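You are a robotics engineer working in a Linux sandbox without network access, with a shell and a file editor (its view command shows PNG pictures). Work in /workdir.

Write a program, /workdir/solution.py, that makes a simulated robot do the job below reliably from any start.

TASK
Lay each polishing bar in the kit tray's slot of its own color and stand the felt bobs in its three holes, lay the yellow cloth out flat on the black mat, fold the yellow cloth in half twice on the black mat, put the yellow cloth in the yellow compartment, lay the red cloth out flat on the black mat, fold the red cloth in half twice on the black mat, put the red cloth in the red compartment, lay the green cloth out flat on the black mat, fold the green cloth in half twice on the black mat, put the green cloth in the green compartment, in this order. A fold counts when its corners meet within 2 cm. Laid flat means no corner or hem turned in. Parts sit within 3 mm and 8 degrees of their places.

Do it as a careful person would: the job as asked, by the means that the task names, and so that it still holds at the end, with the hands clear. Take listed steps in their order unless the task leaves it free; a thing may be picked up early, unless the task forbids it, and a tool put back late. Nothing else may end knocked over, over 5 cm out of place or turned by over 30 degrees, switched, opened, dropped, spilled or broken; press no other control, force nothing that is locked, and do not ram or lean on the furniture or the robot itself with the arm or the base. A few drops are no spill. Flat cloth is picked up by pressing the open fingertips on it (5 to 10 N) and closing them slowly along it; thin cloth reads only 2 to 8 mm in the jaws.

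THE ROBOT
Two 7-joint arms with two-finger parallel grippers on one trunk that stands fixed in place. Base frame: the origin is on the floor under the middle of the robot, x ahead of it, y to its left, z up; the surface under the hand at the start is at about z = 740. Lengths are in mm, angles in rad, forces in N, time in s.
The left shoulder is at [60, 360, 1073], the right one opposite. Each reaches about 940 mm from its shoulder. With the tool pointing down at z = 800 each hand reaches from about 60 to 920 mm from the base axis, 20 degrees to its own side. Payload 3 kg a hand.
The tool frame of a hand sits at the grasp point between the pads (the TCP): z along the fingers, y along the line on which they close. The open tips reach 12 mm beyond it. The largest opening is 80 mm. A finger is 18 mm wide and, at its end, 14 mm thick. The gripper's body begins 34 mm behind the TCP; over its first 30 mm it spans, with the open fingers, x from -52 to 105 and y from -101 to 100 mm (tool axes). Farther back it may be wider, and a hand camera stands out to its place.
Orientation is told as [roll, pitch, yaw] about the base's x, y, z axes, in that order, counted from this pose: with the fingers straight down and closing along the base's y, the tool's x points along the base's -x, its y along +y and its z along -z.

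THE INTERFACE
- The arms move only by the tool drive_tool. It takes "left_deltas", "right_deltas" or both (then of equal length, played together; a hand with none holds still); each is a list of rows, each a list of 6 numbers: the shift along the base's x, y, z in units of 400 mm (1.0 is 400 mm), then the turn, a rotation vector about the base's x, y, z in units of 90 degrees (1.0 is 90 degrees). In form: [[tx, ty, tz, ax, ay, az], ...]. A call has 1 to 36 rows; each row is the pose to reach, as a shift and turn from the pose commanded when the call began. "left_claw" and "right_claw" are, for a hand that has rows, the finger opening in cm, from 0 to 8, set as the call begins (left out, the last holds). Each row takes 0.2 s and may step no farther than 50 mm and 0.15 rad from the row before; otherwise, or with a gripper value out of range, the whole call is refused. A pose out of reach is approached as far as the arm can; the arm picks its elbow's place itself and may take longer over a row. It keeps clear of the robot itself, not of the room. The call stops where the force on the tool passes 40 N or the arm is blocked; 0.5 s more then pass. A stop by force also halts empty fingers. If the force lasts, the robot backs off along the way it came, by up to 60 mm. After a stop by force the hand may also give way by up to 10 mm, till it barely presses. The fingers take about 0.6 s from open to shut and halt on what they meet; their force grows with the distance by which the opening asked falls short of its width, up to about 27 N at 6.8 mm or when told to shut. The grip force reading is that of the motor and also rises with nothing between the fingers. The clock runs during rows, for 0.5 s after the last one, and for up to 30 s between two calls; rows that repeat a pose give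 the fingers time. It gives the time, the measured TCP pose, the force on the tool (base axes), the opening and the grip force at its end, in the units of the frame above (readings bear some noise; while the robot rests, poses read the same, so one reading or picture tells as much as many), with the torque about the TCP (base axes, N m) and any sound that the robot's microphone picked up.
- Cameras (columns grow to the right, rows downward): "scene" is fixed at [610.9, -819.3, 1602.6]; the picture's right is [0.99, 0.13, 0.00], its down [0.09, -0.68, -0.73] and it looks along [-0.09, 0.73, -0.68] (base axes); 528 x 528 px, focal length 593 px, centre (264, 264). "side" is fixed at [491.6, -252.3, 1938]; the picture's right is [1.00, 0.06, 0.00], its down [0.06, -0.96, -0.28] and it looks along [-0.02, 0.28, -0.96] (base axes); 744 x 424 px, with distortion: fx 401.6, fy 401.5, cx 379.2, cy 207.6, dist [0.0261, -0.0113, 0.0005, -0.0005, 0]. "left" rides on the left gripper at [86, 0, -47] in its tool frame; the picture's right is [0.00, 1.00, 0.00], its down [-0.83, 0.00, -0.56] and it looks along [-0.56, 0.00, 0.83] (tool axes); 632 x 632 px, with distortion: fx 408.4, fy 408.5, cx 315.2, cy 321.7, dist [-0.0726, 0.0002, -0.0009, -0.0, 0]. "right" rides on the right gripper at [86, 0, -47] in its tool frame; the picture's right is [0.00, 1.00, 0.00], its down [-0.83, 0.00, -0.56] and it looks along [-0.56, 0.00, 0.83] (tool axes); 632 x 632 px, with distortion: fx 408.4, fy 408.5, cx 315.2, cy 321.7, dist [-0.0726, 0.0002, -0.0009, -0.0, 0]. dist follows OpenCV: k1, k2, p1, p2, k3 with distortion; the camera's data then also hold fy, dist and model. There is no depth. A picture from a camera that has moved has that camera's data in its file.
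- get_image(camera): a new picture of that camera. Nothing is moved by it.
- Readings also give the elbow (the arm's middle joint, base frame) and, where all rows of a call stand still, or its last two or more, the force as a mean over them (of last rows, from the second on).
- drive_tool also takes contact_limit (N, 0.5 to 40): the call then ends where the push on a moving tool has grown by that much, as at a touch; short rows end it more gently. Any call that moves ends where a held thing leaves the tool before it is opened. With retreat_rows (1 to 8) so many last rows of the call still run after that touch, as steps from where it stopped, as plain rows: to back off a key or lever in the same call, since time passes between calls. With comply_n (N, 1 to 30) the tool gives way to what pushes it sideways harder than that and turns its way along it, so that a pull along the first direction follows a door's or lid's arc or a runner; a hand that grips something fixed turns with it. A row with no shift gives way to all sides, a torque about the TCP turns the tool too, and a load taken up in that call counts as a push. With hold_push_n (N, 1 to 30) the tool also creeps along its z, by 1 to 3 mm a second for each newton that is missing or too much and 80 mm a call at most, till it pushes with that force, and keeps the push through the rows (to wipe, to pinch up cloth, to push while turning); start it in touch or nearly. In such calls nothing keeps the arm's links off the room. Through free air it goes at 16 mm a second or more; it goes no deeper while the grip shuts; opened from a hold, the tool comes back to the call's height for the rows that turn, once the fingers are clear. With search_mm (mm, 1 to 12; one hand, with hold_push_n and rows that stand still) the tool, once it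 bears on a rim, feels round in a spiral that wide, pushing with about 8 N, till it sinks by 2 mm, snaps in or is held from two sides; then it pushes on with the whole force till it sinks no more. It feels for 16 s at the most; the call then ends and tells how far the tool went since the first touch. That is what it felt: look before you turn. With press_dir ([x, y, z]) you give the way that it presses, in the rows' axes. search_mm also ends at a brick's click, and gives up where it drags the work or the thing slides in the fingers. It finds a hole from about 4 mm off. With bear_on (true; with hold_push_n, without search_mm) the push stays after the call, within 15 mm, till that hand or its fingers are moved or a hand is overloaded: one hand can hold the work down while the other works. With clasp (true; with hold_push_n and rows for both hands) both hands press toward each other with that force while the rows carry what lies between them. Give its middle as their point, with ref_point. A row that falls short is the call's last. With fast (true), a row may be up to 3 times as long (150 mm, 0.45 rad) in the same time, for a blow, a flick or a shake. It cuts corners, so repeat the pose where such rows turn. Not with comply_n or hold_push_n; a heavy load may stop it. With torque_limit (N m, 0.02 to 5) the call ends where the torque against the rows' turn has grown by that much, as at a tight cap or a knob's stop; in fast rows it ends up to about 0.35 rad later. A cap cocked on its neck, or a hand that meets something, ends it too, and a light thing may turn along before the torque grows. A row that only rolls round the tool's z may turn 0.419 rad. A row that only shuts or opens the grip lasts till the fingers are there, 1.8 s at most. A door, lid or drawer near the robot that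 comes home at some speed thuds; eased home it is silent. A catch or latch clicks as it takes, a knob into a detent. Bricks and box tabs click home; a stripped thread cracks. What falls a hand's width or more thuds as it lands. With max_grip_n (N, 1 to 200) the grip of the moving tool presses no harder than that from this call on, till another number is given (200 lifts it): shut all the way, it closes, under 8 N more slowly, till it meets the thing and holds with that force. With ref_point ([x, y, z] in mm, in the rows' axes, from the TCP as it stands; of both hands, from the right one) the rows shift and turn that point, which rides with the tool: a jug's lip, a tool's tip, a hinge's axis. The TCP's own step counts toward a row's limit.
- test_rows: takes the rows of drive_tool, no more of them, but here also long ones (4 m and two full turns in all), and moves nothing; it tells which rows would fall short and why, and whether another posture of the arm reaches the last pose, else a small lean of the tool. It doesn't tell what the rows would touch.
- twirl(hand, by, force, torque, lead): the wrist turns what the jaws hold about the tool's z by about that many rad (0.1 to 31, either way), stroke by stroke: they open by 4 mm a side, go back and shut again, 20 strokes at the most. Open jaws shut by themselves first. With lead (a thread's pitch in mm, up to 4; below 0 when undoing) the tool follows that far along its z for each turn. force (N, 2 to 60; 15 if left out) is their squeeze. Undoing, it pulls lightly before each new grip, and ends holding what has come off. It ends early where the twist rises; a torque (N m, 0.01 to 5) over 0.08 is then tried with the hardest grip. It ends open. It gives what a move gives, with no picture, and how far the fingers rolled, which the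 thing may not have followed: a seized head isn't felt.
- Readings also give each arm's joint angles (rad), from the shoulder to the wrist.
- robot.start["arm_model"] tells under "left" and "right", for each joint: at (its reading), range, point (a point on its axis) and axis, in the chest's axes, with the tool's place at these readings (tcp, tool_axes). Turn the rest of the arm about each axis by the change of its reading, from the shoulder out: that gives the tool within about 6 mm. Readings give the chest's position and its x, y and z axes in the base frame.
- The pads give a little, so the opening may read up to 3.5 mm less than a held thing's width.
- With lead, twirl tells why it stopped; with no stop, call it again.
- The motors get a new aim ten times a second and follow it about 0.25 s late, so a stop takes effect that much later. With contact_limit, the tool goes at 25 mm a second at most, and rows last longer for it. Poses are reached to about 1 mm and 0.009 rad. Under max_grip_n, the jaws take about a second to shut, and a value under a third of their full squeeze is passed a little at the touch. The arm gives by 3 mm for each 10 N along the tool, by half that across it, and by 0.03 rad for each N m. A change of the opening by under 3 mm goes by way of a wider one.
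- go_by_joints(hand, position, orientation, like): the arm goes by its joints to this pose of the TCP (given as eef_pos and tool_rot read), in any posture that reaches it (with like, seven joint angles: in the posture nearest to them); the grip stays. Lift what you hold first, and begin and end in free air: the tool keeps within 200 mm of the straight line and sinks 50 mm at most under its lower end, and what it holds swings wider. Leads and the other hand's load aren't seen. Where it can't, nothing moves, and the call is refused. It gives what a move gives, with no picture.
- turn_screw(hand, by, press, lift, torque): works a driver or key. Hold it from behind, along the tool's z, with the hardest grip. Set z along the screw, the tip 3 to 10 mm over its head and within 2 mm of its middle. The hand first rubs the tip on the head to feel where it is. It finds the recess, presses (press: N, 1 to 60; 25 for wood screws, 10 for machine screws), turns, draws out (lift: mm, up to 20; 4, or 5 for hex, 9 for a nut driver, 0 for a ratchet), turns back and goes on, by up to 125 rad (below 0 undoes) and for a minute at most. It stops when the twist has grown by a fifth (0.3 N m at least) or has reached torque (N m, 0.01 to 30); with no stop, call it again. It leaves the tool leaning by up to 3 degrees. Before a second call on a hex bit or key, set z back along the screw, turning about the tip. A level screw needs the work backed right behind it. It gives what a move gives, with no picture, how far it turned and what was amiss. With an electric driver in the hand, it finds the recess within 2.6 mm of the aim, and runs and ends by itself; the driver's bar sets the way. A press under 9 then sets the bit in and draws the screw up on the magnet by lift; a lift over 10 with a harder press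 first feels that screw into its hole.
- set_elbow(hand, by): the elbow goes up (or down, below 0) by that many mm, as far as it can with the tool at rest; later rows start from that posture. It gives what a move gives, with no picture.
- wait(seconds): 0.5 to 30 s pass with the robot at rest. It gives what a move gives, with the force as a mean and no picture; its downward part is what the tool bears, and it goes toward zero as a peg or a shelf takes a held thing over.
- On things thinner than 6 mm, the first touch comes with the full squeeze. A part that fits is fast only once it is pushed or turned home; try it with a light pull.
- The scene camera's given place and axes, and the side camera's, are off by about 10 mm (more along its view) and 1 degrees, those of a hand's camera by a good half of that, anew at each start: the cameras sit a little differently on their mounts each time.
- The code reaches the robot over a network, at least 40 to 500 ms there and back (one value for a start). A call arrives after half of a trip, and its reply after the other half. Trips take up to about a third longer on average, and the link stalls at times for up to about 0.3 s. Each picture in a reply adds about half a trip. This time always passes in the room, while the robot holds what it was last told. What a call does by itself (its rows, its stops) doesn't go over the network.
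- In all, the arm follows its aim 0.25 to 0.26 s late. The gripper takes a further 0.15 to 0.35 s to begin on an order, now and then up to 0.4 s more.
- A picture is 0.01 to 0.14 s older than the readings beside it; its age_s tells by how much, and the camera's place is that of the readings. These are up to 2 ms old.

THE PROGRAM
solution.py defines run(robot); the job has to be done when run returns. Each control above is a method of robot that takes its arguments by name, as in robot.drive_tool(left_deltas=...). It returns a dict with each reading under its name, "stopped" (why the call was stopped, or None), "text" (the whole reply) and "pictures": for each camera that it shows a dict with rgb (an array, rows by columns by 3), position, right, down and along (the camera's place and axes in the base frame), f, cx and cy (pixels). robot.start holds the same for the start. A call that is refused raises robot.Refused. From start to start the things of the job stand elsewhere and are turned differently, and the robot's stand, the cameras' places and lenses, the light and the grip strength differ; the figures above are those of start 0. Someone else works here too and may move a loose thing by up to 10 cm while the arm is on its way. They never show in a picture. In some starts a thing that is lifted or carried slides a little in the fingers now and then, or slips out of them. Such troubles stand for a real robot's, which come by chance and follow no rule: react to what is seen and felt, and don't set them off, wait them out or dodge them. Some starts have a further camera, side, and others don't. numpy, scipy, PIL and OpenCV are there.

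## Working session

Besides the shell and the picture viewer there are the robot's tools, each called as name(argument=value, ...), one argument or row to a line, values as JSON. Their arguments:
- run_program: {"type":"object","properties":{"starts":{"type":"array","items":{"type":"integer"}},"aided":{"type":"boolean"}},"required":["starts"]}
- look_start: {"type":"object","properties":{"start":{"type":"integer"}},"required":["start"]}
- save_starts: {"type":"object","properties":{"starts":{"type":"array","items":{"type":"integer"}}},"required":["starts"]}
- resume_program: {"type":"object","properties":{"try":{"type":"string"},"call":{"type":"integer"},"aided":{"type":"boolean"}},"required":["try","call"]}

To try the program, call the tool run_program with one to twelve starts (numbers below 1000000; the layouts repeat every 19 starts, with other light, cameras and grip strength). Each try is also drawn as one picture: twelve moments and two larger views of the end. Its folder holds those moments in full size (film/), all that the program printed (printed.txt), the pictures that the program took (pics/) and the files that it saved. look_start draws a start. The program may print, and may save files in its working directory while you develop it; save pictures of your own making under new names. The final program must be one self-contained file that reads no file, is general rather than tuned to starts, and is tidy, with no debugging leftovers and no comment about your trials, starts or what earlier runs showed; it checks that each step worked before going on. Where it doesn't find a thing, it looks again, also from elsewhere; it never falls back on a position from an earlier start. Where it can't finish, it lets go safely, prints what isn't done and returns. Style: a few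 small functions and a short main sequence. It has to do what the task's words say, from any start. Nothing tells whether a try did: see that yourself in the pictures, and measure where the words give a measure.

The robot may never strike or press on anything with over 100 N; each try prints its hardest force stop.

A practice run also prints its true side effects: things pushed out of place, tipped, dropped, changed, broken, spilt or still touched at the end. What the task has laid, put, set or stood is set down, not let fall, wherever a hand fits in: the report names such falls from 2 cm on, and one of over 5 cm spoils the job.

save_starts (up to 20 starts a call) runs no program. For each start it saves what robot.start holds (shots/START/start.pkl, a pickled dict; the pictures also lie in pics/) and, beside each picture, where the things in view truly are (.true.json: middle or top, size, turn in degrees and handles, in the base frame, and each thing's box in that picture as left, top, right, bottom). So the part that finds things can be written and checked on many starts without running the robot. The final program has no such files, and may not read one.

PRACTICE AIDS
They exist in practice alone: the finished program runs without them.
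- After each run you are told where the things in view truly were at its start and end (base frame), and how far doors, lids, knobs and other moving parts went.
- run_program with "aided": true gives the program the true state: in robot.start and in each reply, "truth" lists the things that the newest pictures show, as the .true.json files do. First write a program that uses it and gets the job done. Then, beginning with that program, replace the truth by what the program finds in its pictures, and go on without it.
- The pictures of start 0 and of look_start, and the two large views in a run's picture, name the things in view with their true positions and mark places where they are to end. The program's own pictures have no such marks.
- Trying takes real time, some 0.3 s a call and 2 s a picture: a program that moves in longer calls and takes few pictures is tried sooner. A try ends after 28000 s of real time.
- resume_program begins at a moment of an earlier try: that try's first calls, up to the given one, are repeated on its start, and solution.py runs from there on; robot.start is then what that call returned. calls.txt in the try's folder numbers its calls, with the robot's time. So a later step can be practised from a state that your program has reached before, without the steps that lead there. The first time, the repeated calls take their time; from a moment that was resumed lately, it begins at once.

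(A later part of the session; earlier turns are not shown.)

```bash
cd /workdir && cat src/d_spread.py
```

```text
# ---------------------------------------------------------------- seeing cloth

CLOTH, LAYER = 243.0, 1.4
MEET = 17.5  # the corners of a fold are to lie no farther apart than this


class Cloth:
    """A cloth's outline as seen from above."""

    def __init__(self, plan, mask):
        self.plan, self.mask = plan, mask
        self.share = mask.sum() * (plan.cell / CLOTH) ** 2
        self.edge = gaussian_filter1d(plan.place(outline(mask)), 1.0, axis=0, mode="wrap")
        self.middle = plan.place(np.argwhere(mask).mean(axis=0)[::-1])

    def foothold(self, hand, yaws, merit):
        """The place of highest merit where both open fingers stand on the cloth, and the tool's yaw."""
        depth = cv2.distanceTransform(self.mask.astype(np.uint8), cv2.DIST_L2, 5)
        cells = np.argwhere(self.mask)[::5]
        points, options = self.plan.place(cells[:, ::-1]), []
        worth = merit(points) - 3 * np.maximum(overreach(hand, points) + 30, 0)
        for yaw in yaws:
            reach = heading(yaw + PI / 2)[:2] * (PINCH / 2 + 7)
            footing = np.min([map_coordinates(depth, (cells + k * reach).T, order=0) for k in (-1, 0, 1)], axis=0)
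            score = worth + 10 * np.minimum(footing - 8, 0)
            options.append((score.max(), points[score.argmax()], yaw))
        return max(options, key=lambda option: option[0])[1:]

    def yaw(self, about):
        return wrap(box_round(self.edge)[3], PI / 2, about)

    def corners(self, ahead):
        """The two corners on the side that faces ahead: the one to the left of that way, and the other."""
        return [self.edge[np.argmax(self.edge @ (ahead + side * np.cross(UP, ahead)))] for side in (1, -1)]

    def quadrangle(self, about):
        """Where the straight lines along the four sides cross, and how far the outline strays from them."""
        lines = []
        for side in range(4):
            out = heading(self.yaw(about) + side * PI / 2)
            a, b = self.corners(out)
            lines.append(self.rim((a + b) / 2, out, 0.38 * norm(a - b)))
        corners = np.array([at(np.linalg.solve([m[:2], n[:2]], [m @ p, n @ q]), p[2])
                            for (p, m), (q, n) in zip(lines, lines[1:] + lines[:1])])
        stray = np.abs(np.max([(self.edge - p) @ n for p, n in lines], axis=0)).max()
        return corners, max(stray, cdist(corners, self.edge).min(axis=1).max())

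    def bluntness(self):
        """The greatest width of a corner just behind its tip."""
        widths = []
        for side in range(4):
            out = heading(self.yaw(0) + PI / 4 + side * PI / 2)
            reach = self.edge @ out
            widths.append(np.ptp(self.edge[reach > reach.max() - 4] @ np.cross(UP, out)))
        log('   blunt', np.array(widths))
        return max(widths)

    def fits(self, about, lengths, widths, slack):
        """Whether it is a neat rectangle whose sides along and across that bearing are within these limits."""
        try:
            corners, stray = self.quadrangle(about)
        except Trouble:
            return False
        sides = np.linalg.norm(corners - np.roll(corners, -1, axis=0), axis=1)
        log('   QUAD', sides, 'diag', norm(corners[0] - corners[2]), norm(corners[1] - corners[3]), 'stray', float(stray))
        return stray < slack and all(low < side < high for side, (low, high) in zip(sides, (lengths, widths) * 2))

    def is_flat(self):
        return self.fits(0, (234, 255), (234, 255), 9) and self.bluntness() < 17.5

    def is_packet(self, slack):
        """Whether it has the size of a cloth folded twice, and no layer at its sides ends short of the near hem."""
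        _, length, width, _ = box_round(self.edge)
        along, across, _ = (self.edge @ spin(UP * self.yaw(0))).T
        hem, half = (across[along < along.min() + depth] for depth in (MEET, CLOTH / 4))
        log('   PACKET %.3f' % self.share, length, width, float(hem.min() - half.min()), float(half.max() - hem.max()))
        return max(108 - width, length - 141, hem.min() - half.min() - 5, half.max() - hem.max() - 5) < slack

    def lies_on(self, mat):
        return np.abs(self.edge - mat)[:, :2].max() < MAT / 2 + 6

    def rim(self, point, out, reach=30):
        """Where the outline that faces out passes point, and the way it faces there."""
        along = np.cross(UP, out)
        a, b = (self.edge - point) @ along, (self.edge - point) @ out
        near = (np.abs(a) < reach) & (np.abs(b) < 45)
        if near.sum() < reach:
            raise Trouble("the cloth's edge is not where it should be")
        slope, offset = siegelslopes(b[near], a[near])
        return point + offset * out, unit(out - slope * along)


def see_cloth(picture, colour, near, reach=320):
    """The largest piece of this colour round near that is no mere marking, or None."""
    plan = Plan(picture, near, reach)
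    mask = opened(~opened(~(coloured(plan.rgb, colour) > 0), 7), 3)
    parts = [part for part in patches(mask, 5000) if opened(part, 25).sum() > 4500]
    return Cloth(plan, parts[0]) if parts else None


def view_mat(rig, mat, colour, hand="right"):
    """The cloth on the mat as this hand sees it."""
    if hand == "right":
        park(rig, "left")
    if abs(rig.state[hand + "_joint angles"][2]) > 0.75:
        park(rig, hand)
    travel(rig, hand, *rig.viewpoint(hand, mat, 400, outward(hand, 0, 0.3)), jaws=80, rest=1)
    cloth = see_cloth(rig.look(hand), colour, mat + 2 * UP)
    if not cloth:
        raise Trouble("the cloth is not on the mat")
    log('CLOTH %.3f' % cloth.share, *box_round(cloth.edge))
    return cloth


# ---------------------------------------------------------------- handling cloth

PINCH = 48.0  # the jaws' opening before a pinch
TUCK, HIGH_TUCK = -0.06, (0.1, -0.22)  # these leans keep the right hand's camera above the bars, and above the bobs
INSET = 14.0  # a hem is pinched this far from its ends
NEAREST = 262.0  # the arms get no hem nearer to the robot than this
SKEW = 0.06  # a cloth laid at this angle leaves room for both arms at its near and far hems


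def pair(middle, yaw, span, lean=0.0):
    """Poses of the hands side by side, closing along yaw and leaning apart, both alike or each by its own angle."""
    return {hand: (middle + SIDE[hand] * span / 2 * heading(yaw + PI / 2), outward(hand, yaw, -angle))
            for hand, angle in zip(HANDS, np.broadcast_to(lean, 2))}


def stand(axes, opening):
    """How high the TCP is when the lowest edge of a finger touches a level."""
    return np.abs(axes[2]) @ vec(9, opening / 2 + 14, TIP)


def press(rig, hands, force):
    for _ in range(3):
        if not rig.stay(hands, 3, hold_push_n=force):
            return


def touch(rig, holds, surface, opening, force):
    """Set each hand's fingers down at its (point, axes) and press."""
    def above(height):
        return {hand: [(at(point, surface + stand(axes, opening) + height), axes)] for hand, (point, axes) in holds.items()}

    for hand, [(point, axes)] in sorted(above(11).items(), reverse=True):
        if norm(rig.tcp(hand) - point) > 65:
            travel(rig, hand, point + 60 * UP, axes, point[2] + 60, jaws=opening)
        elif abs(rig.width(hand) - opening) > 20:
            rig.stay([hand], jaws=opening)
    rig.move(above(11), jaws=opening, rest=1)
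    if any(norm(rig.tcp(hand) - point) > 8 for hand, [(point, _)] in above(11).items()):
        raise Trouble("the hands do not get to the cloth")
    rig.follow(above(4), step=5, rest=1)
    rig.follow(above(0.5), step=1.5)
    press(rig, holds, force)


def slide(rig, goals, force, step=5):
    """Push the pressing fingers to each hand's (point, axes), taking the cloth along."""
    for _ in range(5):
        ways = {hand: [(at(point, rig.tcp(hand)[2]), axes)] for hand, (point, axes) in goals.items()}
        if not rig.follow(ways, step=step, hold_push_n=force):
            return
        press(rig, goals, force)


def pinch(rig, holds, surface, force=7):
    """Press open fingers on the cloth at each hand's (point, axes), close them along it and raise them a little."""
    for opening in (PINCH, PINCH + 6, PINCH + 12):
        touch(rig, holds, surface, opening, force)
        for _ in range(3):
            if not rig.stay(holds, jaws=0, hold_push_n=force):
                break
            press(rig, holds, force)
        widths = {hand: rig.width(hand) for hand in holds}
        lift(rig, holds, 10)
        log('PINCH', opening, [(h[0], widths[h], rig.width(h)) for h in holds])
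        holds = {hand: pose for hand, pose in holds.items() if widths[hand] < 1.1 or rig.width(hand) < 0.7}
        if not holds:
            return
    raise Trouble("the fingers missed the cloth")


def let_go(rig, hands, sweep=np.zeros(3)):
    """Open the fingers, brush the pinched ridge over, and lift the hands."""
    rig.stay(hands, jaws=40)
    rig.move({hand: [(rig.tcp(hand) + sweep, None), (rig.tcp(hand) + 1.3 * sweep + 20 * UP, None),
                     (rig.tcp(hand) + 1.3 * sweep + 90 * UP, None)] for hand in hands}, step=20)


def held_span(rig):
    return norm((rig.tcp("left") - rig.tcp("right"))[:2])


def hang(rig, middle, yaw, span, lean=0.0):
    """Lift what both hands hold and carry it, turning as one, until it hangs from middle."""
    left, right = rig.tcp("left"), rig.tcp("right")
    first = np.r_[at((left + right) / 2, max(left[2], right[2], middle[2] - 60)), bearing(left - right) - PI / 2, held_span(rig)]
    stations = [pair(row[:3], *row[3:], lean)
                for row in np.linspace(first, np.r_[middle, yaw, span], 2 + int(abs(yaw - first[3]) / 0.3))[1:]]
    rig.move({hand: [(at(rig.tcp(hand), first[2]), None)] + [poses[hand] for poses in stations] for hand in HANDS},
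             step=35, ease=True, rest=2)
    if min(map(rig.width, HANDS)) < 0.6:
        raise Trouble("the cloth slipped out of the fingers")


def pull_taut(rig, most):
    """Draw the left hand away until the cloth between the hands is just tight; gives their distance."""
    line = unit(at(rig.tcp("left") - rig.tcp("right"), 0))
    rig.follow({"left": [(rig.tcp("left") + most * line, None)]}, step=2, contact_limit=3)
    return held_span(rig) - 3


def lay(rig, tail, yaw, forward, span, depth, lean=0.0, slack=0.0, lead=0.0, ending=((-18, 48), (14, 18))):
    """Let the cloth hang that deep between the hands and lay it from tail on, forward (1) or backward (-1) along yaw.

    Over the lead its lower end brushes the mat, so that all layers trail. The ending's stations give the hands' way
    from where the cloth would end, and their height. Gives the way it went.
    """
    ahead = forward * heading(yaw)
    hang(rig, tail - (15 + lead) * ahead + (depth + 75) * UP, yaw, span, lean)
    if slack:
        span = pull_taut(rig, slack)
    way = [(-lead, depth + TIP + lead / 6), (lead, depth + TIP - lead / 3)] + [(depth + on, up) for on, up in ending]
    stations = [pair(tail + along * ahead + up * UP, yaw, span, lean) for along, up in way]
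    rig.move({hand: [poses[hand] for poses in stations] for hand in HANDS}, step=20, ease=True)
    return ahead


# ---------------------------------------------------------------- spreading a cloth

HANG_AHEAD, HANG_HEIGHT = 495.0, 530.0  # there, before the robot and above the mat, both wrists turn freely


def watching(hand, apex, turn):
    """The pose from which a hand's camera looks level at a cloth that hangs from apex."""
    axes = outward(hand, -SIDE[hand] * turn, 0.6 - PI / 2)
    return apex - 300 * (unit(at(axes[:, 2], 0)) + UP), axes


def tip_rays(picture, colour, apex):
    """Rays to the three lowest tips in the outline of the cloth that hangs from apex."""
    parts = patches(opened(coloured(picture.rgb, colour) > 0, 3), 400)
    if not parts:
        raise Trouble("no cloth hangs from the hand")
    axis = picture.project(apex - np.outer(np.arange(40, 260, 20), UP))
    rays = picture.rays(min(map(outline, parts), key=lambda edge: cdist(axis, edge).min(axis=1).mean()))
    facing = unit(at(apex - picture.eye, 0))
    drop = -rays[:, 2] * ((apex - picture.eye) @ facing) / (rays @ facing)
    rays, drop = np.roll(rays, -drop.argmin(), axis=0), gaussian_filter1d(np.roll(drop, -drop.argmin()), 2)
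    return rays[sorted(find_peaks(drop, prominence=2)[0], key=lambda i: -drop[i])[:3]]


def lowest_tip(rig, holder, colour):
    """The lowest tip of the hanging cloth on which three pictures from the free hand agree."""
    free, apex, pictures = OTHER[holder], rig.tcp(holder), []
    for turn in (0.45, -0.3, 0.07):
        rig.go(free, *watching(free, apex, turn), jaws=80, rest=1)
        pictures.append(rig.look(free))
    eyes = [picture.eye for picture in pictures]
    tips = [meeting(eyes, rays) for rays in product(*(tip_rays(picture, colour, apex) for picture in pictures))]
    tips = [(point, miss) for point, miss in tips if norm((point - apex)[:2]) < 150 and norm(point - apex) < 370]
    if not tips:
        raise Trouble("the hanging cloth shows no tip")
    return min(tips, key=lambda tip: tip[0][2] + 6 * tip[1])[0]


def catch(rig, holder, colour):
    """Take the lowest tip of the hanging cloth with the free hand; gives the length between the hands."""
    free, apex = OTHER[holder], rig.tcp(holder)
    aside, level = vec(0, SIDE[free], 0), outward(free, 0, -PI / 2)
    for turn in (0, 1.2, -0.9):
        if turn:
            rig.move({holder: [(apex, outward(holder, SIDE[holder] * turn))], free: [watching(free, apex, 0.45)]}, ease=True)
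        goal = lowest_tip(rig, holder, colour) + 12 * UP
        log('TIP', goal - apex)
        rig.go(free, goal + 110 * aside, level, jaws=70, rest=1)
        rig.go(free, goal, step=35)
        rig.stay([free], jaws=0)
        if rig.width(free) > 0.6:
            return norm(goal - apex)
        rig.go(free, goal + 110 * aside, jaws=70)
    raise Trouble("the fingers missed the hanging cloth")


def hand_over(rig, holder, apex, length):
    """Bring the caught tip up to apex and let the holder go."""
    free, mirror, slack = OTHER[holder], vec(1, SIDE[holder], 1), np.clip(0.7 * length, 150, 200)
    rig.move({free: [(apex + mirror * vec(0, -90, -220), outward(free, 0, -0.8)),
                     (apex + mirror * vec(0, -20, -110), outward(free))],
              holder: [(apex + mirror * vec(0, slack - 120, -80), outward(holder)),
                       (apex + mirror * vec(0, slack - 20, -150), outward(holder, 0, -0.7))]}, ease=True)
    rig.stay([holder], jaws=70)
    rig.move({free: [(apex, outward(free))], holder: [watching(holder, apex, 0.45)]}, ease=True)
    if norm(rig.tcp(free) - apex) > 30:
        raise Trouble("the arm does not get the cloth up")


def find_cloth(rig, hand, colour, near):
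    def find(picture, target):
        rig.tray = see_tray(picture, rig.tray.insert) or rig.tray
        return see_cloth(picture, colour, target)

    return survey(rig, hand, near, find, "the cloth")


def pick_from_tray(rig, mat, cloth):
    """Pinch the cloth with the right hand where the fingers are clear of the tray's walls."""
    def room(points):
        offsets = (points[:, None] - list(rig.tray.floors.values())) @ spin(UP * rig.tray.yaw)
        return -((offsets[..., :2] / vec(11, 19)) ** 4).sum(axis=2).min(axis=1)

    point, yaw = cloth.foothold("right", [rig.tray.yaw + PI / 2], room)
    travel(rig, "right", at(point, rig.tray.insert[2] + 40), tool(yaw), jaws=PINCH, rest=1)
    pinch(rig, {"right": (point, tool(yaw))}, feel_down(rig, "right", at(point, mat[2] + TIP), None) - TIP)


def pick_cloth(rig, mat, colour):
    """Find the cloth and pinch it, if it can be, near its rim and away from the tray; gives the hand."""
    def merit(points):
        return cdist(points, [cloth.middle])[:, 0] + 3 * np.minimum(rig.tray.distance(points) - 70, 0)

    cloth = find_cloth(rig, "left", colour, mat + vec(90, 200, 10))
    if rig.tray.distance(cloth.middle) < 0:
        pick_from_tray(rig, mat, find_cloth(rig, "right", colour, cloth.middle))
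        return "right"
    point, yaw = cloth.foothold("left", np.linspace(-1.2, 0.9, 8), merit)
    pinch(rig, {"left": (point, tool(yaw))}, mat[2])
    return "left"


def take_diagonal(rig, mat, colour, holder):
    """Pass the cloth from hand to hand until they hold opposite corners; gives the distance between these."""
    apex, free = vec(HANG_AHEAD, mat[1] - 30, mat[2] + HANG_HEIGHT), OTHER[holder]
    rig.move({holder: [(at(rig.tcp(holder), mat[2] + 340), None), (apex, outward(holder))],
              free: [watching(free, apex, 0.45)]}, ease=True)
    length = catch(rig, holder, colour)
    for _ in range(4):
        hand_over(rig, holder, apex, length)
        holder = OTHER[holder]
        length = catch(rig, holder, colour)
        log('LEN', length)
        if length > 258:
            break
    return length + 15


def lay_triangle(rig, mat, colour, holder):
    """Lay the cloth doubled along its diagonal, the right hand keeping its corner; gives it as it lies."""
    for _ in range(3):
        span = take_diagonal(rig, mat, colour, holder)
        middle, holder = vec(max(mat[0] + 100, 578), mat[1] + span / 2 - 125, mat[2]), "right"
        rig.move({hand: [pose] for hand, pose in pair(middle + 330 * UP, 0, span).items()}, ease=True)
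        let_go(rig, ["left"], 20 * lay(rig, middle - vec(12, 0, 0), 0, -1, span, 178))
        cloth = view_mat(rig, mat, colour, "left")
        if cloth.share > 0.42:
            return cloth
    raise Trouble("the cloth stays rolled up")


def open_up(rig, mat, cloth):
    """Take the upper tip of the triangle with the left hand and lay the cloth as a square."""
    held = at(rig.tcp("right"), mat[2] + 2)
    tip = max(cloth.edge, key=lambda p: p[0] - 0.5 * abs(norm(p - held) - 235))
    hem = unit(held - tip)
    inward = np.cross(UP, hem) * np.sign(np.cross(UP, hem) @ (cloth.middle - tip))
    pinch(rig, {"left": (tip + 36 * inward + 20 * hem, outward("left", wrap(bearing(inward), PI)))}, mat[2])
    lay(rig, mat + vec(143, -10, 0), 0, -1, 208, 200, slack=30, ending=((0, 48), (18, 24)))
    let_go(rig, HANDS)


def hem_holds(ends, inside):
    """Poses of the hands at a hem's left and right ends, shifted that far ahead."""
    yaw = bearing(ends[0] - ends[1]) - PI / 2
    return pair(sum(ends) / 2 + inside * heading(yaw), yaw, norm(ends[0] - ends[1]) - 2 * INSET, TUCK)


def spot(mat, ahead=0.0):
    """A point on the line along which a cloth is laid out."""
    return mat + vec(0, -4, 0) + ahead * heading(SKEW)


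def lay_anew(rig, mat, cloth):
    """Lift the cloth by its far hem and lay it down forward; this hem ends folded under."""
    tab, drag = 8, 50
    pinch(rig, hem_holds(cloth.corners(heading(cloth.yaw(0))), -tab - PINCH / 2), mat[2])
    depth = CLOTH - tab - PINCH
    ahead = lay(rig, spot(mat, MAT / 2 - depth - drag), SKEW, 1, held_span(rig) - 4, depth, HIGH_TUCK, slack=24,
                ending=((drag - 32, 48), (drag, 19)))
    let_go(rig, HANDS, 22 * ahead)


def draw(rig, mat, cloth):
    """Press the near corners with shut fingers and draw them to the mat's near edge; this unrolls the far hem."""
    inside, force, reach = 18, 5, min(MAT / 2 - 7, mat[0] - NEAREST)
    touch(rig, hem_holds(cloth.corners(-heading(cloth.yaw(0)))[::-1], inside), mat[2], 4, force)
    slide(rig, pair(spot(mat, inside - reach), SKEW, held_span(rig) + 3, TUCK), force)
    lift(rig, HANDS, 40)


def lay_flat(rig, mat, colour):
    """Spread the cloth on the mat; gives it as it lies."""
    open_up(rig, mat, lay_triangle(rig, mat, colour, pick_cloth(rig, mat, colour)))
    cloth = view_mat(rig, mat, colour)
    for _ in range(2):
        if cloth.share < 0.55:
            break
        lay_anew(rig, mat, cloth)
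        cloth = view_mat(rig, mat, colour)
        if cloth.share < 0.75:
            continue
        draw(rig, mat, cloth)
        cloth = view_mat(rig, mat, colour)
        log('   BL', cloth.bluntness(), np.abs(cloth.edge - mat)[:, :2].max())
        if cloth.is_flat() and cloth.lies_on(mat):
            log('FLAT!')
            return cloth
    raise Trouble("the cloth does not lie flat")
```

```bash
cd /workdir && cat src/e_fold.py src/f_steps.py src/z_main.py
```

```text
# ---------------------------------------------------------------- folding and putting away

HALF_DROP = (CLOTH - PINCH) / 2  # each half hangs this deep from a pinch on the middle line
FOLD_YAW = PI / 4  # the first fold is laid this way, so that both arms reach the second
CLAMP = 52.0  # the jaws' opening before they close over a packet's crease
SKIM = 2.0  # the finger beyond the crease stands this much lower than the one on the packet
BORDER = 5.0  # a compartment's coloured border may seem to widen the cloth by this much
LEAN = 0.15  # the hands lean apart by this much to stand close together
BARE = 13.0  # so much of the lower layer has to show before the fingers can pinch it


def fold_once(rig, mat, colour, cloth):
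    """Lift the cloth by the middles of its far and near hems and lay the two halves down as one."""
    across, points = heading(cloth.yaw(0)), {}
    for hand in HANDS:
        point, out = cloth.rim(sum(cloth.corners(SIDE[hand] * across)) / 2, SIDE[hand] * across)
        points[hand] = point - (INSET - 1) * out + 2 * np.cross(UP, across)
    yaw = bearing(points["left"] - points["right"]) - PI / 2
    pinch(rig, {hand: (point, outward(hand, yaw, -0.1)) for hand, point in points.items()}, mat[2])
    ahead = lay(rig, mat - 66 * heading(FOLD_YAW), FOLD_YAW, 1, held_span(rig) - 2, HALF_DROP, 0.1, slack=12, lead=24)
    let_go(rig, HANDS, 22 * ahead)
    cloth = view_mat(rig, mat, colour)
    if not (cloth.fits(FOLD_YAW, (113, 130), (234, 261), 18) and cloth.lies_on(mat)):
        raise Trouble("the first fold is not neat")
    return cloth


def hem_insets(picture, rim, out, reach):
    """How far inside the outline the top layer's hem runs, at places on both sides of rim; 0 where none shows."""
    places, insets = np.arange(-reach, reach, 0.5), np.arange(40, 3.5, -0.25)
    light = picture.sample(rim + places[:, None, None] * np.cross(UP, out) - np.outer(insets, out)).max(axis=2)
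    light = gaussian_filter1d(np.log(light + 5), 3, axis=0)
    sharp, broad = (-4 * gaussian_filter1d(light, blur, axis=1, order=1) for blur in (2.5, 12))
    edges = sharp - np.maximum(broad, 0) > 0.035
    return np.where(edges.any(axis=1), insets[edges.argmax(axis=1)] - 0.7, 0)


def view_hem(rig, colour, hem, out):
    """Where the cloth's outline passes near hem, and how much of the lower layer shows there."""
    travel(rig, "right", hem + 100 * UP, outward("right", bearing(out) + PI / 2, -LEAN), hem[2] + 100, jaws=PINCH, rest=2)
    picture = rig.look("right")
    cloth = see_cloth(picture, colour, hem, 80)
    if not cloth:
        raise Trouble("the cloth is not on the mat")
    hem, out = cloth.rim(hem, out, 36)
    return hem, np.percentile(hem_insets(picture, hem, out, 38), 25)


def bare_lower_hem(rig, mat, colour, hem, out):
    """Push the upper layer back from the middle of the open side; gives where to pinch the lower one alone."""
    axes = outward("right", bearing(out) + PI / 2)
    for _ in range(5):
        hem, bare = view_hem(rig, colour, hem, out)
        log('BARED', 0, 0, float(bare))
        if bare > BARE:
            return hem + np.clip(17 - bare, 1, 3.5) * out
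        touch(rig, {"right": (hem - (22 + bare) * out, axes)}, mat[2] + LAYER, PINCH + 12, 4)
        slide(rig, {"right": (hem - (22 + BARE + 5) * out, axes)}, 4, 3)
        lift(rig, ["right"], 20)
    raise Trouble("the upper layer does not give way")


def sags(rig, colour, out):
    """Whether a layer hangs loose under the right hand's fingers."""
    below = rig.tcp("right") - (TIP + np.arange(15, 25))[:, None, None] * UP + np.outer(np.arange(-5, 6), np.cross(UP, out))
    share = (coloured(rig.look("right").sample(below), colour) > 0).mean()
    log('UNDER', float(share))
    return share > 0.66


def see_packet(picture, colour, near):
    """The folded cloth round near, without the coloured border of a compartment."""
    plan = Plan(picture, near, 110)
    mask = coloured(plan.rgb, colour) > 0
    parts = patches(opened(mask, 21), 5000)
    if not parts:
        raise Trouble("the cloth is not where it was laid")
    return Cloth(plan, mask & grown(parts[0], 9))


def check_corners(rig, colour, cloth, limit):
    """Make sure by a close look at its hems that the corners of the twice folded cloth meet."""
    rig.go("right", *rig.viewpoint("right", cloth.middle - vec(40, 40, 0), 200, tool(PI / 4, 0.1)), rest=1)
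    picture, ahead, left = rig.look("right"), heading(cloth.yaw(0)), heading(cloth.yaw(0) + PI / 2)
    close = see_packet(picture, colour, cloth.middle)
    rims = [close.rim(close.corners(-ahead)[0] + 30 * along, out, 22) for along, out in ((left, -ahead), (ahead, -left))]
    gap = norm([np.median(hem_insets(picture, *rim, 15)) for rim in rims])
    log('GAP', gap)
    if gap > limit:
        raise Trouble(f"the corners are {gap:.0f} mm apart")


def view_packet(rig, mat, colour):
    """The twice folded cloth on the mat, if it is neat."""
    cloth = view_mat(rig, mat, colour)
    if not cloth.is_packet(0):
        raise Trouble("the second fold is not neat")
    check_corners(rig, colour, cloth, MEET)
    return cloth


def fold_again(rig, mat, colour, cloth):
    """Lift the folded cloth by the middles of its crease and of its lower hem and lay the two halves down as one."""
    out = -heading(cloth.yaw(FOLD_YAW))
    hem, out = cloth.rim(sum(cloth.corners(out)) / 2 - 2 * np.cross(UP, out), out, 50)
    crease, yaw = cloth.rim(hem - CLOTH / 2 * out, -out, 40)[0], bearing(out) + PI / 2
    hem = bare_lower_hem(rig, mat, colour, at(hem, mat[2] + LAYER / 2), out)
    holds = {"left": (crease + 5 * out, outward("left", yaw, -LEAN)), "right": (hem, outward("right", yaw))}
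    pinch(rig, holds, mat[2] + LAYER / 2)
    rig.move({hand: [pose] for hand, pose in
              pair(at(sum(map(rig.tcp, HANDS)) / 2, mat[2] + 64), yaw, held_span(rig), LEAN).items()}, step=15, rest=1)
    if sags(rig, colour, out):
        raise Trouble("the fingers missed the lower layer")
    ahead = lay(rig, mat + vec(-45, 12, 0), 0, 1, held_span(rig) + 1, HALF_DROP, LEAN, slack=8, lead=30,
                ending=((-18, 48), (14, 21)))
    let_go(rig, HANDS, 22 * ahead)
    return view_packet(rig, mat, colour)


def clamp_crease(rig, mat, cloth, opening):
    """Close the right hand over the packet's far crease: one finger stands still on top, the other skims the mat.

    Tells whether the layers lie smoothly between the jaws.
    """
    ahead, force = heading(cloth.yaw(0)), 4
    edge, out = cloth.rim(sum(cloth.corners(ahead)) / 2, ahead)

    def pose(gap):
        roll = spin(SKIM / (gap + 14) * np.cross(UP, out))
        return at(edge - (opening - 4 - gap / 2) * out, rig.tcp("right")[2]), roll @ outward("right", bearing(out))

    touch(rig, {"right": pose(opening)}, mat[2] + 1.5, opening, force)
    for gap in np.linspace(opening, 0, 8)[1:]:
        rig.follow({"right": [pose(max(gap, 4))]}, step=2.5, jaws=gap, hold_push_n=force)
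    for _ in range(3):
        rig.stay(["right"], jaws=0)
        lift(rig, ["right"], 2.5)
        log('CLAMP', rig.width('right'))
        if rig.width("right") < 7.5:
            return rig.width("right") > 1.5
        rig.stay(["right"], jaws=20)
    return False


def lay_packet(rig, tray, colour, opening):
    """Lift the clamped packet and lay it into its compartment, its hems trailing over the near wall."""
    floor, ahead = tray.floors[colour], heading(tray.yaw)
    depth = CLOTH / 2 - opening + np.interp(rig.width("right"), [3, 5.5], [17, 6])  # a thin hold is a shallow one
    way = [(floor + along * ahead + up * UP, spin(tilt * np.cross(UP, ahead)) @ outward("right", tray.yaw))
           for along, up, tilt in ((-102, depth + 95, 0.25), (-102, depth + 40, 0.25), (-72, depth + 22, 0.25),
                                   (depth - 98, 62, 0.2), (depth - 58, 24, 0))]
    lift(rig, ["right"], 25)
    rig.go("right", at(rig.tcp("right") - 40 * ahead, way[0][0][2]), way[-1][1], step=25, ease=True, rest=1)
    log('HANGW', rig.width('right'))
    if rig.width("right") < 0.7:
        raise Trouble("the cloth slipped out of the fingers")
    rig.go("right", *way[0], step=25, ease=True, rest=2)
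    rig.move({"right": way[1:]}, step=15, ease=True)
    let_go(rig, ["right"], 8 * ahead)


def check_compartment(rig, colour, slack=0.0):
    """Make sure that the cloth lies neatly folded in its compartment."""
    middle = rig.tray.floors[colour] + 4 * LAYER * UP
    travel(rig, "right", *rig.viewpoint("right", middle, 330, tool(0, 0.55)), jaws=80, rest=1)
    cloth = see_packet(rig.look("right"), colour, middle)
    log('STOWED %.3f' % cloth.share, *box_round(cloth.edge), cloth.middle - middle, slack)
    if norm(cloth.middle - middle) > 21 + slack or not cloth.is_packet(BORDER + slack):
        raise Trouble("the cloth does not lie neatly in its compartment")
    check_corners(rig, colour, cloth, MEET + slack)


def put_away(rig, mat, colour, cloth):
    tray = find_tray(rig, "right", mat)
    for opening in (CLAMP, CLAMP + 3, CLAMP + 6):
        if clamp_crease(rig, mat, cloth, opening):
            lay_packet(rig, tray, colour, opening)
            return check_compartment(rig, colour)
        let_go(rig, ["right"], 15 * heading(cloth.yaw(0)))
        cloth = view_packet(rig, mat, colour)
    raise Trouble("the fingers get no hold of the folded cloth")


def pack_cloth(rig, mat, colour):
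    cloth = lay_flat(rig, mat, colour)
    cloth = fold_once(rig, mat, colour, cloth)
    cloth = fold_again(rig, mat, colour, cloth)
    put_away(rig, mat, colour, cloth)


# ---------------------------------------------------------------- the job

Step = namedtuple("Step", "name action thing tries")


def free_hands(rig, mat):
    """Lay down on the mat whatever cloth the hands still hold, and bring both to rest."""
    holders = [hand for hand in HANDS if 0.6 < rig.width(hand) < 12 and rig.state[hand + "_grip_force"] > 4]
    lift(rig, HANDS, 15)
    for hand in HANDS:
        if hand not in holders:
            rig.stay([hand], jaws=50)
            park(rig, hand)
    if holders:
        height = max(mat[2] + 300, *(rig.tcp(hand)[2] for hand in holders))
        places = pair(mat, 0, 150 * (len(holders) - 1))
        rig.move({hand: [(at(rig.tcp(hand), height), None), (at(places[hand][0], height), outward(hand)),
                         (places[hand][0] + 45 * UP, None)] for hand in holders}, step=35, ease=True)
        let_go(rig, holders)
    for hand in HANDS:
        park(rig, hand)


def recover(rig, mat):
    for _ in range(3):
        try:
            return free_hands(rig, mat)
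        except Trouble as trouble:
            print(f"clearing the hands: {trouble}")
            log('TROUBLE2', str(trouble)[:150])


def works(rig, mat, name, action, *arguments):
    """Tell whether an action goes through; if it does not, say why and clear the hands."""
    try:
        action(*arguments)
        return True
    except (Trouble, ValueError) as trouble:
        print(f"{name}: {trouble}")
        log('TROUBLE', action.__name__, name.split()[-2], str(trouble)[:150])
        recover(rig, mat)
        return False


def next_step(rig, mat, done):
    """The number of the step that follows those done, or of an earlier one whose cloth has been upset since."""
    for number, step in enumerate(done[:-1]):
        if step.action is pack_cloth and not works(rig, mat, step.name, check_compartment, rig, step.thing, 4):
            return number
    return len(done)


def work_through(rig, mat, steps):
    """Take the steps in their order, each until it works; gives those that are left."""
    number, tries = 0, [step.tries for step in steps]
    while number < len(steps) and tries[number]:
        step = steps[number]
        tries[number] -= 1
        peek(rig, 'TRY', step)
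        if works(rig, mat, step.name, step.action, rig, mat, step.thing):
            print(f"{step.name}: done")
            log('DONE', step.thing, True)
            number = next_step(rig, mat, steps[:number + 1])
    recover(rig, mat)
    return steps[number:]


def set_up(rig):
    """The middle of the mat, once the cameras are calibrated on it, or None."""
    for _ in range(3):
        try:
            return calibrate(rig)
        except Trouble as trouble:
            print(f"looking at the mat: {trouble}")
    return None


def run(robot):
    steps = [Step(f"laying the {colour} bar", lay_bar, colour, 6) for colour in BAR_COLOURS]
    steps += [Step(f"standing bob {hole + 1}", stand_bob, hole, 6) for hole in range(3)]
    steps += [Step(f"packing the {colour} cloth", pack_cloth, colour, 9) for colour in CELLS]
    rig = Rig(robot)
    mat = set_up(rig)
    if mat is not None:
        steps = work_through(rig, mat, steps)
    print("not done: " + ", ".join(step.name for step in steps) if steps else "the kit is packed")
```

```bash
cd /workdir && cat dev.py exp/e17.py; cat tmp/cl.py; cat tmp/s2.py; cat tmp/cz3.py
```

```text
# ---------------------------------------------------------------- DEV
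import time, pickle, traceback
def log(*a):
    with open('log.txt','a') as f: print(*[str(np.round(x.astype(float),1).tolist()).replace(' ','') if isinstance(x,np.ndarray) else ('%.2f'%x if isinstance(x,float) else x) for x in a],file=f)
class Spy:
    def __init__(s,robot):
        s._r=robot; s.start=robot.start; s.Refused=robot.Refused; s.last=robot.start; s.n=0; s.k=0; s.t0=time.time()
    def _who(s):
        return '/'.join(f.name for f in traceback.extract_stack()[:-2] if f.name not in('drive','follow','move','go','stay','look','wait','run','<module>','_run','<lambda>','<dictcomp>','<listcomp>','_dt2','attempt','works','work_through','pack_cloth','lay_flat') and f.filename==traceback.extract_stack()[-1].filename)[-48:]
    def drive_tool(s,**kw):
        L=s.last=s._r.drive_tool(**kw); hs=[h for h in HANDS if h+'_deltas' in kw]
        log('t%.0f'%L['t'],s._who(),'n%d'%len(kw[hs[0]+'_deltas']),*['%s%s F%s w%s g%.0f'%(h[0],str(np.round(L[h+'_eef_pos'],1).tolist()).replace(' ',''),str(np.round(L[h+'_wrist_force']).astype(int).tolist()).replace(' ',''),L[h+'_width'],L[h+'_grip_force'])+(' T%s'%str(np.round(100*np.array(L[h+'_ft_torque'])@tool(*L[h+'_tool_rot'][::-1])).astype(int).tolist()[:2]).replace(' ','') if 'hold_push_n' in kw else '') for h in hs],(L['stopped'] or '')[:100],*[l[:200] for l in L['text'].split('\n') if not l.startswith(('left_','right_','left j','right j','t:','chest','stopped','stops so'))])
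        return L
    def wait(s,**kw):
        s.last=s._r.wait(**kw); return s.last
    def test_rows(s,**kw):
        r=s._r.test_rows(**kw); log('test',r['text'][:200]); return r
    def get_image(s,camera):
        r=s._r.get_image(camera=camera); s.n+=1
        p=dict(r['pictures'][camera]); p['truth']=r.get('truth'); p['state']={k:v for k,v in s.last.items() if k not in('pictures','truth','text')}; p['cam']=camera; p['who']=s._who()
        p['rgb']=cv2.imencode('.png',p['rgb'])[1]
        if RIG and camera in HANDS: p['mount']=RIG[0].mount[camera]; p['gains']=RIG[0].gains[camera]; p['place']=RIG[0].camera[camera][0]
        pickle.dump(p,open('s%03d.pkl'%s.n,'wb')); log('  pic',s.n,camera,p['who'])
        return r
    def __getattr__(s,k): return getattr(s._r,k)
RIG=[]
_init=Rig.__init__
def _init2(self,robot):
    _init(self,robot); RIG[:]=[self]
Rig.__init__=_init2
def seed(robot):
    return int(abs(robot.start['left_eef_pos'][0])*10)
def which(robot):
    return min(IDS,key=lambda s:abs(IDS[s]-robot.start['left_eef_pos'][0]))
IDS={0: 564.2, 1: 460.8, 2: 507.4, 3: 591.9, 4: 500.1, 5: 537.1, 6: 498.7, 7: 587.8, 8: 592.0, 9: 498.0, 10: 444.6, 11: 512.4, 12: 453.9, 13: 481.7, 14: 437.4, 15: 452.8, 16: 461.4, 17: 487.4, 18: 426.4}

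def truth(rig,name):
    T=[t for t in rig.robot.last.get('truth') or [] if name in t['name'] and 'centre' in t]
    return ' '.join('%s%s/%s/%s'%(t['name'][:2],[int(x) for x in t['centre']],int(t.get('yaw',0)),t.get('tilt')) for t in T).replace(', ',',')
def peek(rig,tag,cloth=None):
    if tag in('HELD','RESULT'):
        h='left' if rig.tcp('left')[2]<rig.tcp('right')[2] else 'right'
        if rig.robot.start.get('truth') is not None:
            r=rig.robot.get_image(camera=h); rig.robot.last=dict(rig.robot.last,truth=r.get('truth')); log(tag,rig.tcp(h),truth(rig,'polishing bar' if h=='left' else 'bob'))
    if tag=='Q':
        lift(rig,HANDS,35); rig.look('right')
    if tag=='PACKET':
        for c,t in zip(cloth.corners(vec(-1,0,0))[::-1][:1],(-PI/4,)):
            rig.go('right',*rig.viewpoint('right',c+vec(10,25,0),175,outward('right',t,-.1)),jaws=80,rest=1); rig.look('right')
class Stop(BaseException): pass
CAP=1130; NV=[0]
_dt=Spy.drive_tool
def _dt2(s,**kw):
    if s.last['t']>CAP: raise Stop()
    return _dt(s,**kw)
Spy.drive_tool=_dt2
def peek(rig,tag,x=None):
    global CLAMP
    if tag=='TRY' and x.action is pack_cloth:
        if rig.state['t']>CAP-150: raise Stop()
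        NV[0]+=1; CLAMP=(52,56)[NV[0]%2]; log('VARIANT',x.thing,CLAMP)
_su=set_up
def set_up(rig):
    mat=_su(rig); log('mat',mat); return mat
_run=run
def run(robot):
    robot=Spy(robot); w=which(robot); known=abs(IDS[w]-robot.start['left_eef_pos'][0])<.15 and robot.start.get('truth') is not None
    NV[0]=w; log('layout',w)
    try:
        if w in (0,1,3,5,6,9,15):
            rig=Rig(robot); mat=set_up(rig); find_tray(rig,'right',mat)
            order=[('yellow','red','red','green'),('red','red','green','green'),('green','green','yellow','yellow')][w%3 if w!=3 and w!=9 else 1+(w==9)]
            work_through(rig,mat,[Step(f'the {c} cloth',pack_cloth,c,5) for c in order])
        else: _run(robot)
    except Stop: log('CAP')
    except Exception: log(traceback.format_exc())
import glob,re,sys
out=[]
for f in sorted(glob.glob(f'runs/{sys.argv[1]}_start*/log.txt')):
    L=open(f).read().split('\n'); o=''; v=''; mat=[eval(l.split()[1]) for l in L if l.startswith('mat ')][0]; on=False
    for l in L:
        if l.startswith('VARIANT'): v=' '.join(l.split()[1:])
        if 'clamp_crease' in l and ' T[' in l:
            if not on: o=''; on=True
            p=eval(re.search(r' r(\[[^\]]*\])',l)[1]); F=eval(re.search(r' F(\[[^\]]*\])',l)[1]); T=eval(re.search(r' T(\[[^\]]*\])',l)[1])
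            o+=' %.1f/%d/%+03d%s'%(p[2]-750,F[2],T[0],'!' if 'stopped' in l else '')
        if l.startswith('CLAMP'): o+=' CL'+l.split()[1][:-1]
        if l.startswith('HANGW'): out.append((float(l.split()[1]),f[5:-8].replace('_start',':'),v[0]+v[v.index(' '):],o)); on=False
for r in sorted(out): print(*r)
import re,sys,glob
run=sys.argv[1]
for s in sys.argv[2:]:
    L=open(f'runs/{run}_start{s}/log.txt').read().split('\n'); o=''; pic=0; who=''; t=0; q=False
    for i,l in enumerate(L):
        m=re.match(r't(\d+) ',l)
        if m: t=int(m.group(1))
        w=l.split()
        if l.startswith('  pic'): pic=w[1]; who=w[3] if len(w)>3 else ''
        if l.startswith('VARIANT'): o+='\n  t%d V %s'%(t,','.join(w[1:]))
        if l.startswith('LEN'): o+=' L%d'%float(w[1])
        if l.startswith('CLOTH'):
            prev=[x for x in L[max(0,i-12):i] if re.match(r't\d+ ',x) and 'view_mat' not in x and 'park' not in x]
            tag=prev[-1].split()[1] if prev else ''; q=True
            tag='T' if 'triangle' in who else 'd' if 'draw' in tag else 'O' if 'open_up' in tag else 'A' if 'anew' in tag else 'F' if 'fold' in tag else 'c' if 'centre' in tag else '?'
            o+=' %s%s:%s'%(tag,pic,w[1][1:4] if w[1][0]=='0' else '1')
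        if l.startswith('   blunt') and L[i+1].startswith('   BL'): o+=str([int(float(x)) for x in w[1][1:-1].split(',')]).replace(' ','')
        if l.startswith('   QUAD') and q and tag in 'dFc': q=False; o+='Q'+str([int(float(x)) for x in w[1][1:-1].split(',')]).replace(' ','')+'s%d'%float(w[-1])
        if l.startswith('FLAT!'): o+=' FLAT!\n      '
        if l.startswith('BARED'): o+=' B%s:%d'%(pic,float(w[3]))
        if l.startswith('UNDER'): o+=' U%s:%s'%(pic,w[1])
        if l.startswith('   PACKET'): o+=' P%dx%db%d'%(float(w[2]),float(w[3]),max(map(float,w[4:] or [0])))
        if l.startswith('LEVER'): o+=' lv%.1f/%d'%(float(w[1]),float(w[2]))
        if l.startswith('CLAMP'): o+=' CL%s:%s'%(pic,w[1])
        if l.startswith('GAP'): o+=' G%d'%float(w[1])
        if l.startswith('HANGW'): o+=' H'+w[1]
        if l.startswith('STOWED'): o+=' ST%s:%s'%(pic,w[6] if len(w)>6 else '')
        if l.startswith('TROUBLE'): o+=' !'+re.sub(r'stopped in row \d+ ','',' '.join(w[1 if w[0][-1]=='2' else 3:]))[:42]
        if l.startswith('DONE') and w[1] in('yellow','red','green'): o+=' '+l
    print(s,o)
from off import *
import off; off.log=lambda *a:0
import sys,re
R=[]
def tipinfo(p,c,a):
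    out=heading(c.yaw(0)+a); r=c.edge@out; q=c.edge[r.argmax()]; b=np.ptp(c.edge[r>r.max()-4]@np.cross(UP,out))
    g=lambda lo,hi,w: p.sample(q-np.arange(lo,hi,.5)[:,None,None]*out+np.outer(np.arange(-w,w,.5),np.cross(UP,out))).max(axis=2)
    return q,b,np.percentile(g(4.5,9,1.5),20)/np.median(g(14,30,8))
for f in sorted(glob.glob('runs/02[4-7]_start*/log.txt')):
    L=open(f).read().split('\n'); d=f[:-8]; ms=[vec(*eval(l.split()[1])) for l in L if l.startswith('mat ')]
    if not ms: continue
    mat=ms[0]; pic=0; st=None
    for i,l in enumerate(L):
        m=re.match(r'  pic (\d+) ',l)
        if m:
            pic=int(m[1])
            if st and st.get('drawn'):
                try:
                    P=[load(f'{d}/s{n:03d}.pkl') for n in (st['pic'],pic)]
                    c1,col=min(((c,col) for c,col in ((see_cloth(P[1],col,mat+2*UP,200),col) for col in CELLS) if c),key=lambda c:norm(c[0].middle-mat)); c0=see_cloth(P[0],col,mat+2*UP,260)
                    for h,a in (('l',PI/4),('r',-PI/4)):
                        q,b0,k0=tipinfo(P[0],c0,a); _,b1,k1=tipinfo(P[1],c1,a); yaw=bearing(st['l']-st['r'])-PI/2
                        o=(q-st[h])@spin(UP*yaw); R.append((h,col[0],d[5:].replace('_start',':'),pic,o[0]-24,o[1]*np.sign(a),b0,k0,b1,k1,st['w'+h],st['stop']))
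                except Exception as e: pass
                st=None
        if 'lay_anew/pinch/touch/press' in l and ' l[' in l and ' r[' in l and (not st or st['pic']!=pic):
            st=dict(pic=pic,stop=0,**{h:vec(*eval(re.search(r' %s(\[[^\]]*\])'%h,l)[1])) for h in 'lr'})
        if st and 'lay_anew/pinch' in l and 'stopped' in l: st['stop']+=1
        if st and l.startswith('PINCH 48') and 'wl' not in st: w=eval(l[12:]); st['wl'],st['wr']=w[0][1],w[1][1]
        if st and 'draw/' in l: st['drawn']=1
pickle.dump(R,open('tmp/cz3.pkl','wb'))
for h in 'lr':
  for col in 'yrg':
    A=[r for r in R if r[0]==h and r[1]==col and r[6]<15 and r[7]>.93]; B=[r for r in A if r[8]>15.5 or r[9]<.92]; G=[r for r in A if r not in B]
    print(h,col,len(B),'of',len(A),'good tab/inset',np.mean([r[4:6] for r in G],0).round(1),np.std([r[4:6] for r in G],0).round(1))
    for r in B: print('    ',r[2],r[3],np.round(r[4:],2).tolist())
```

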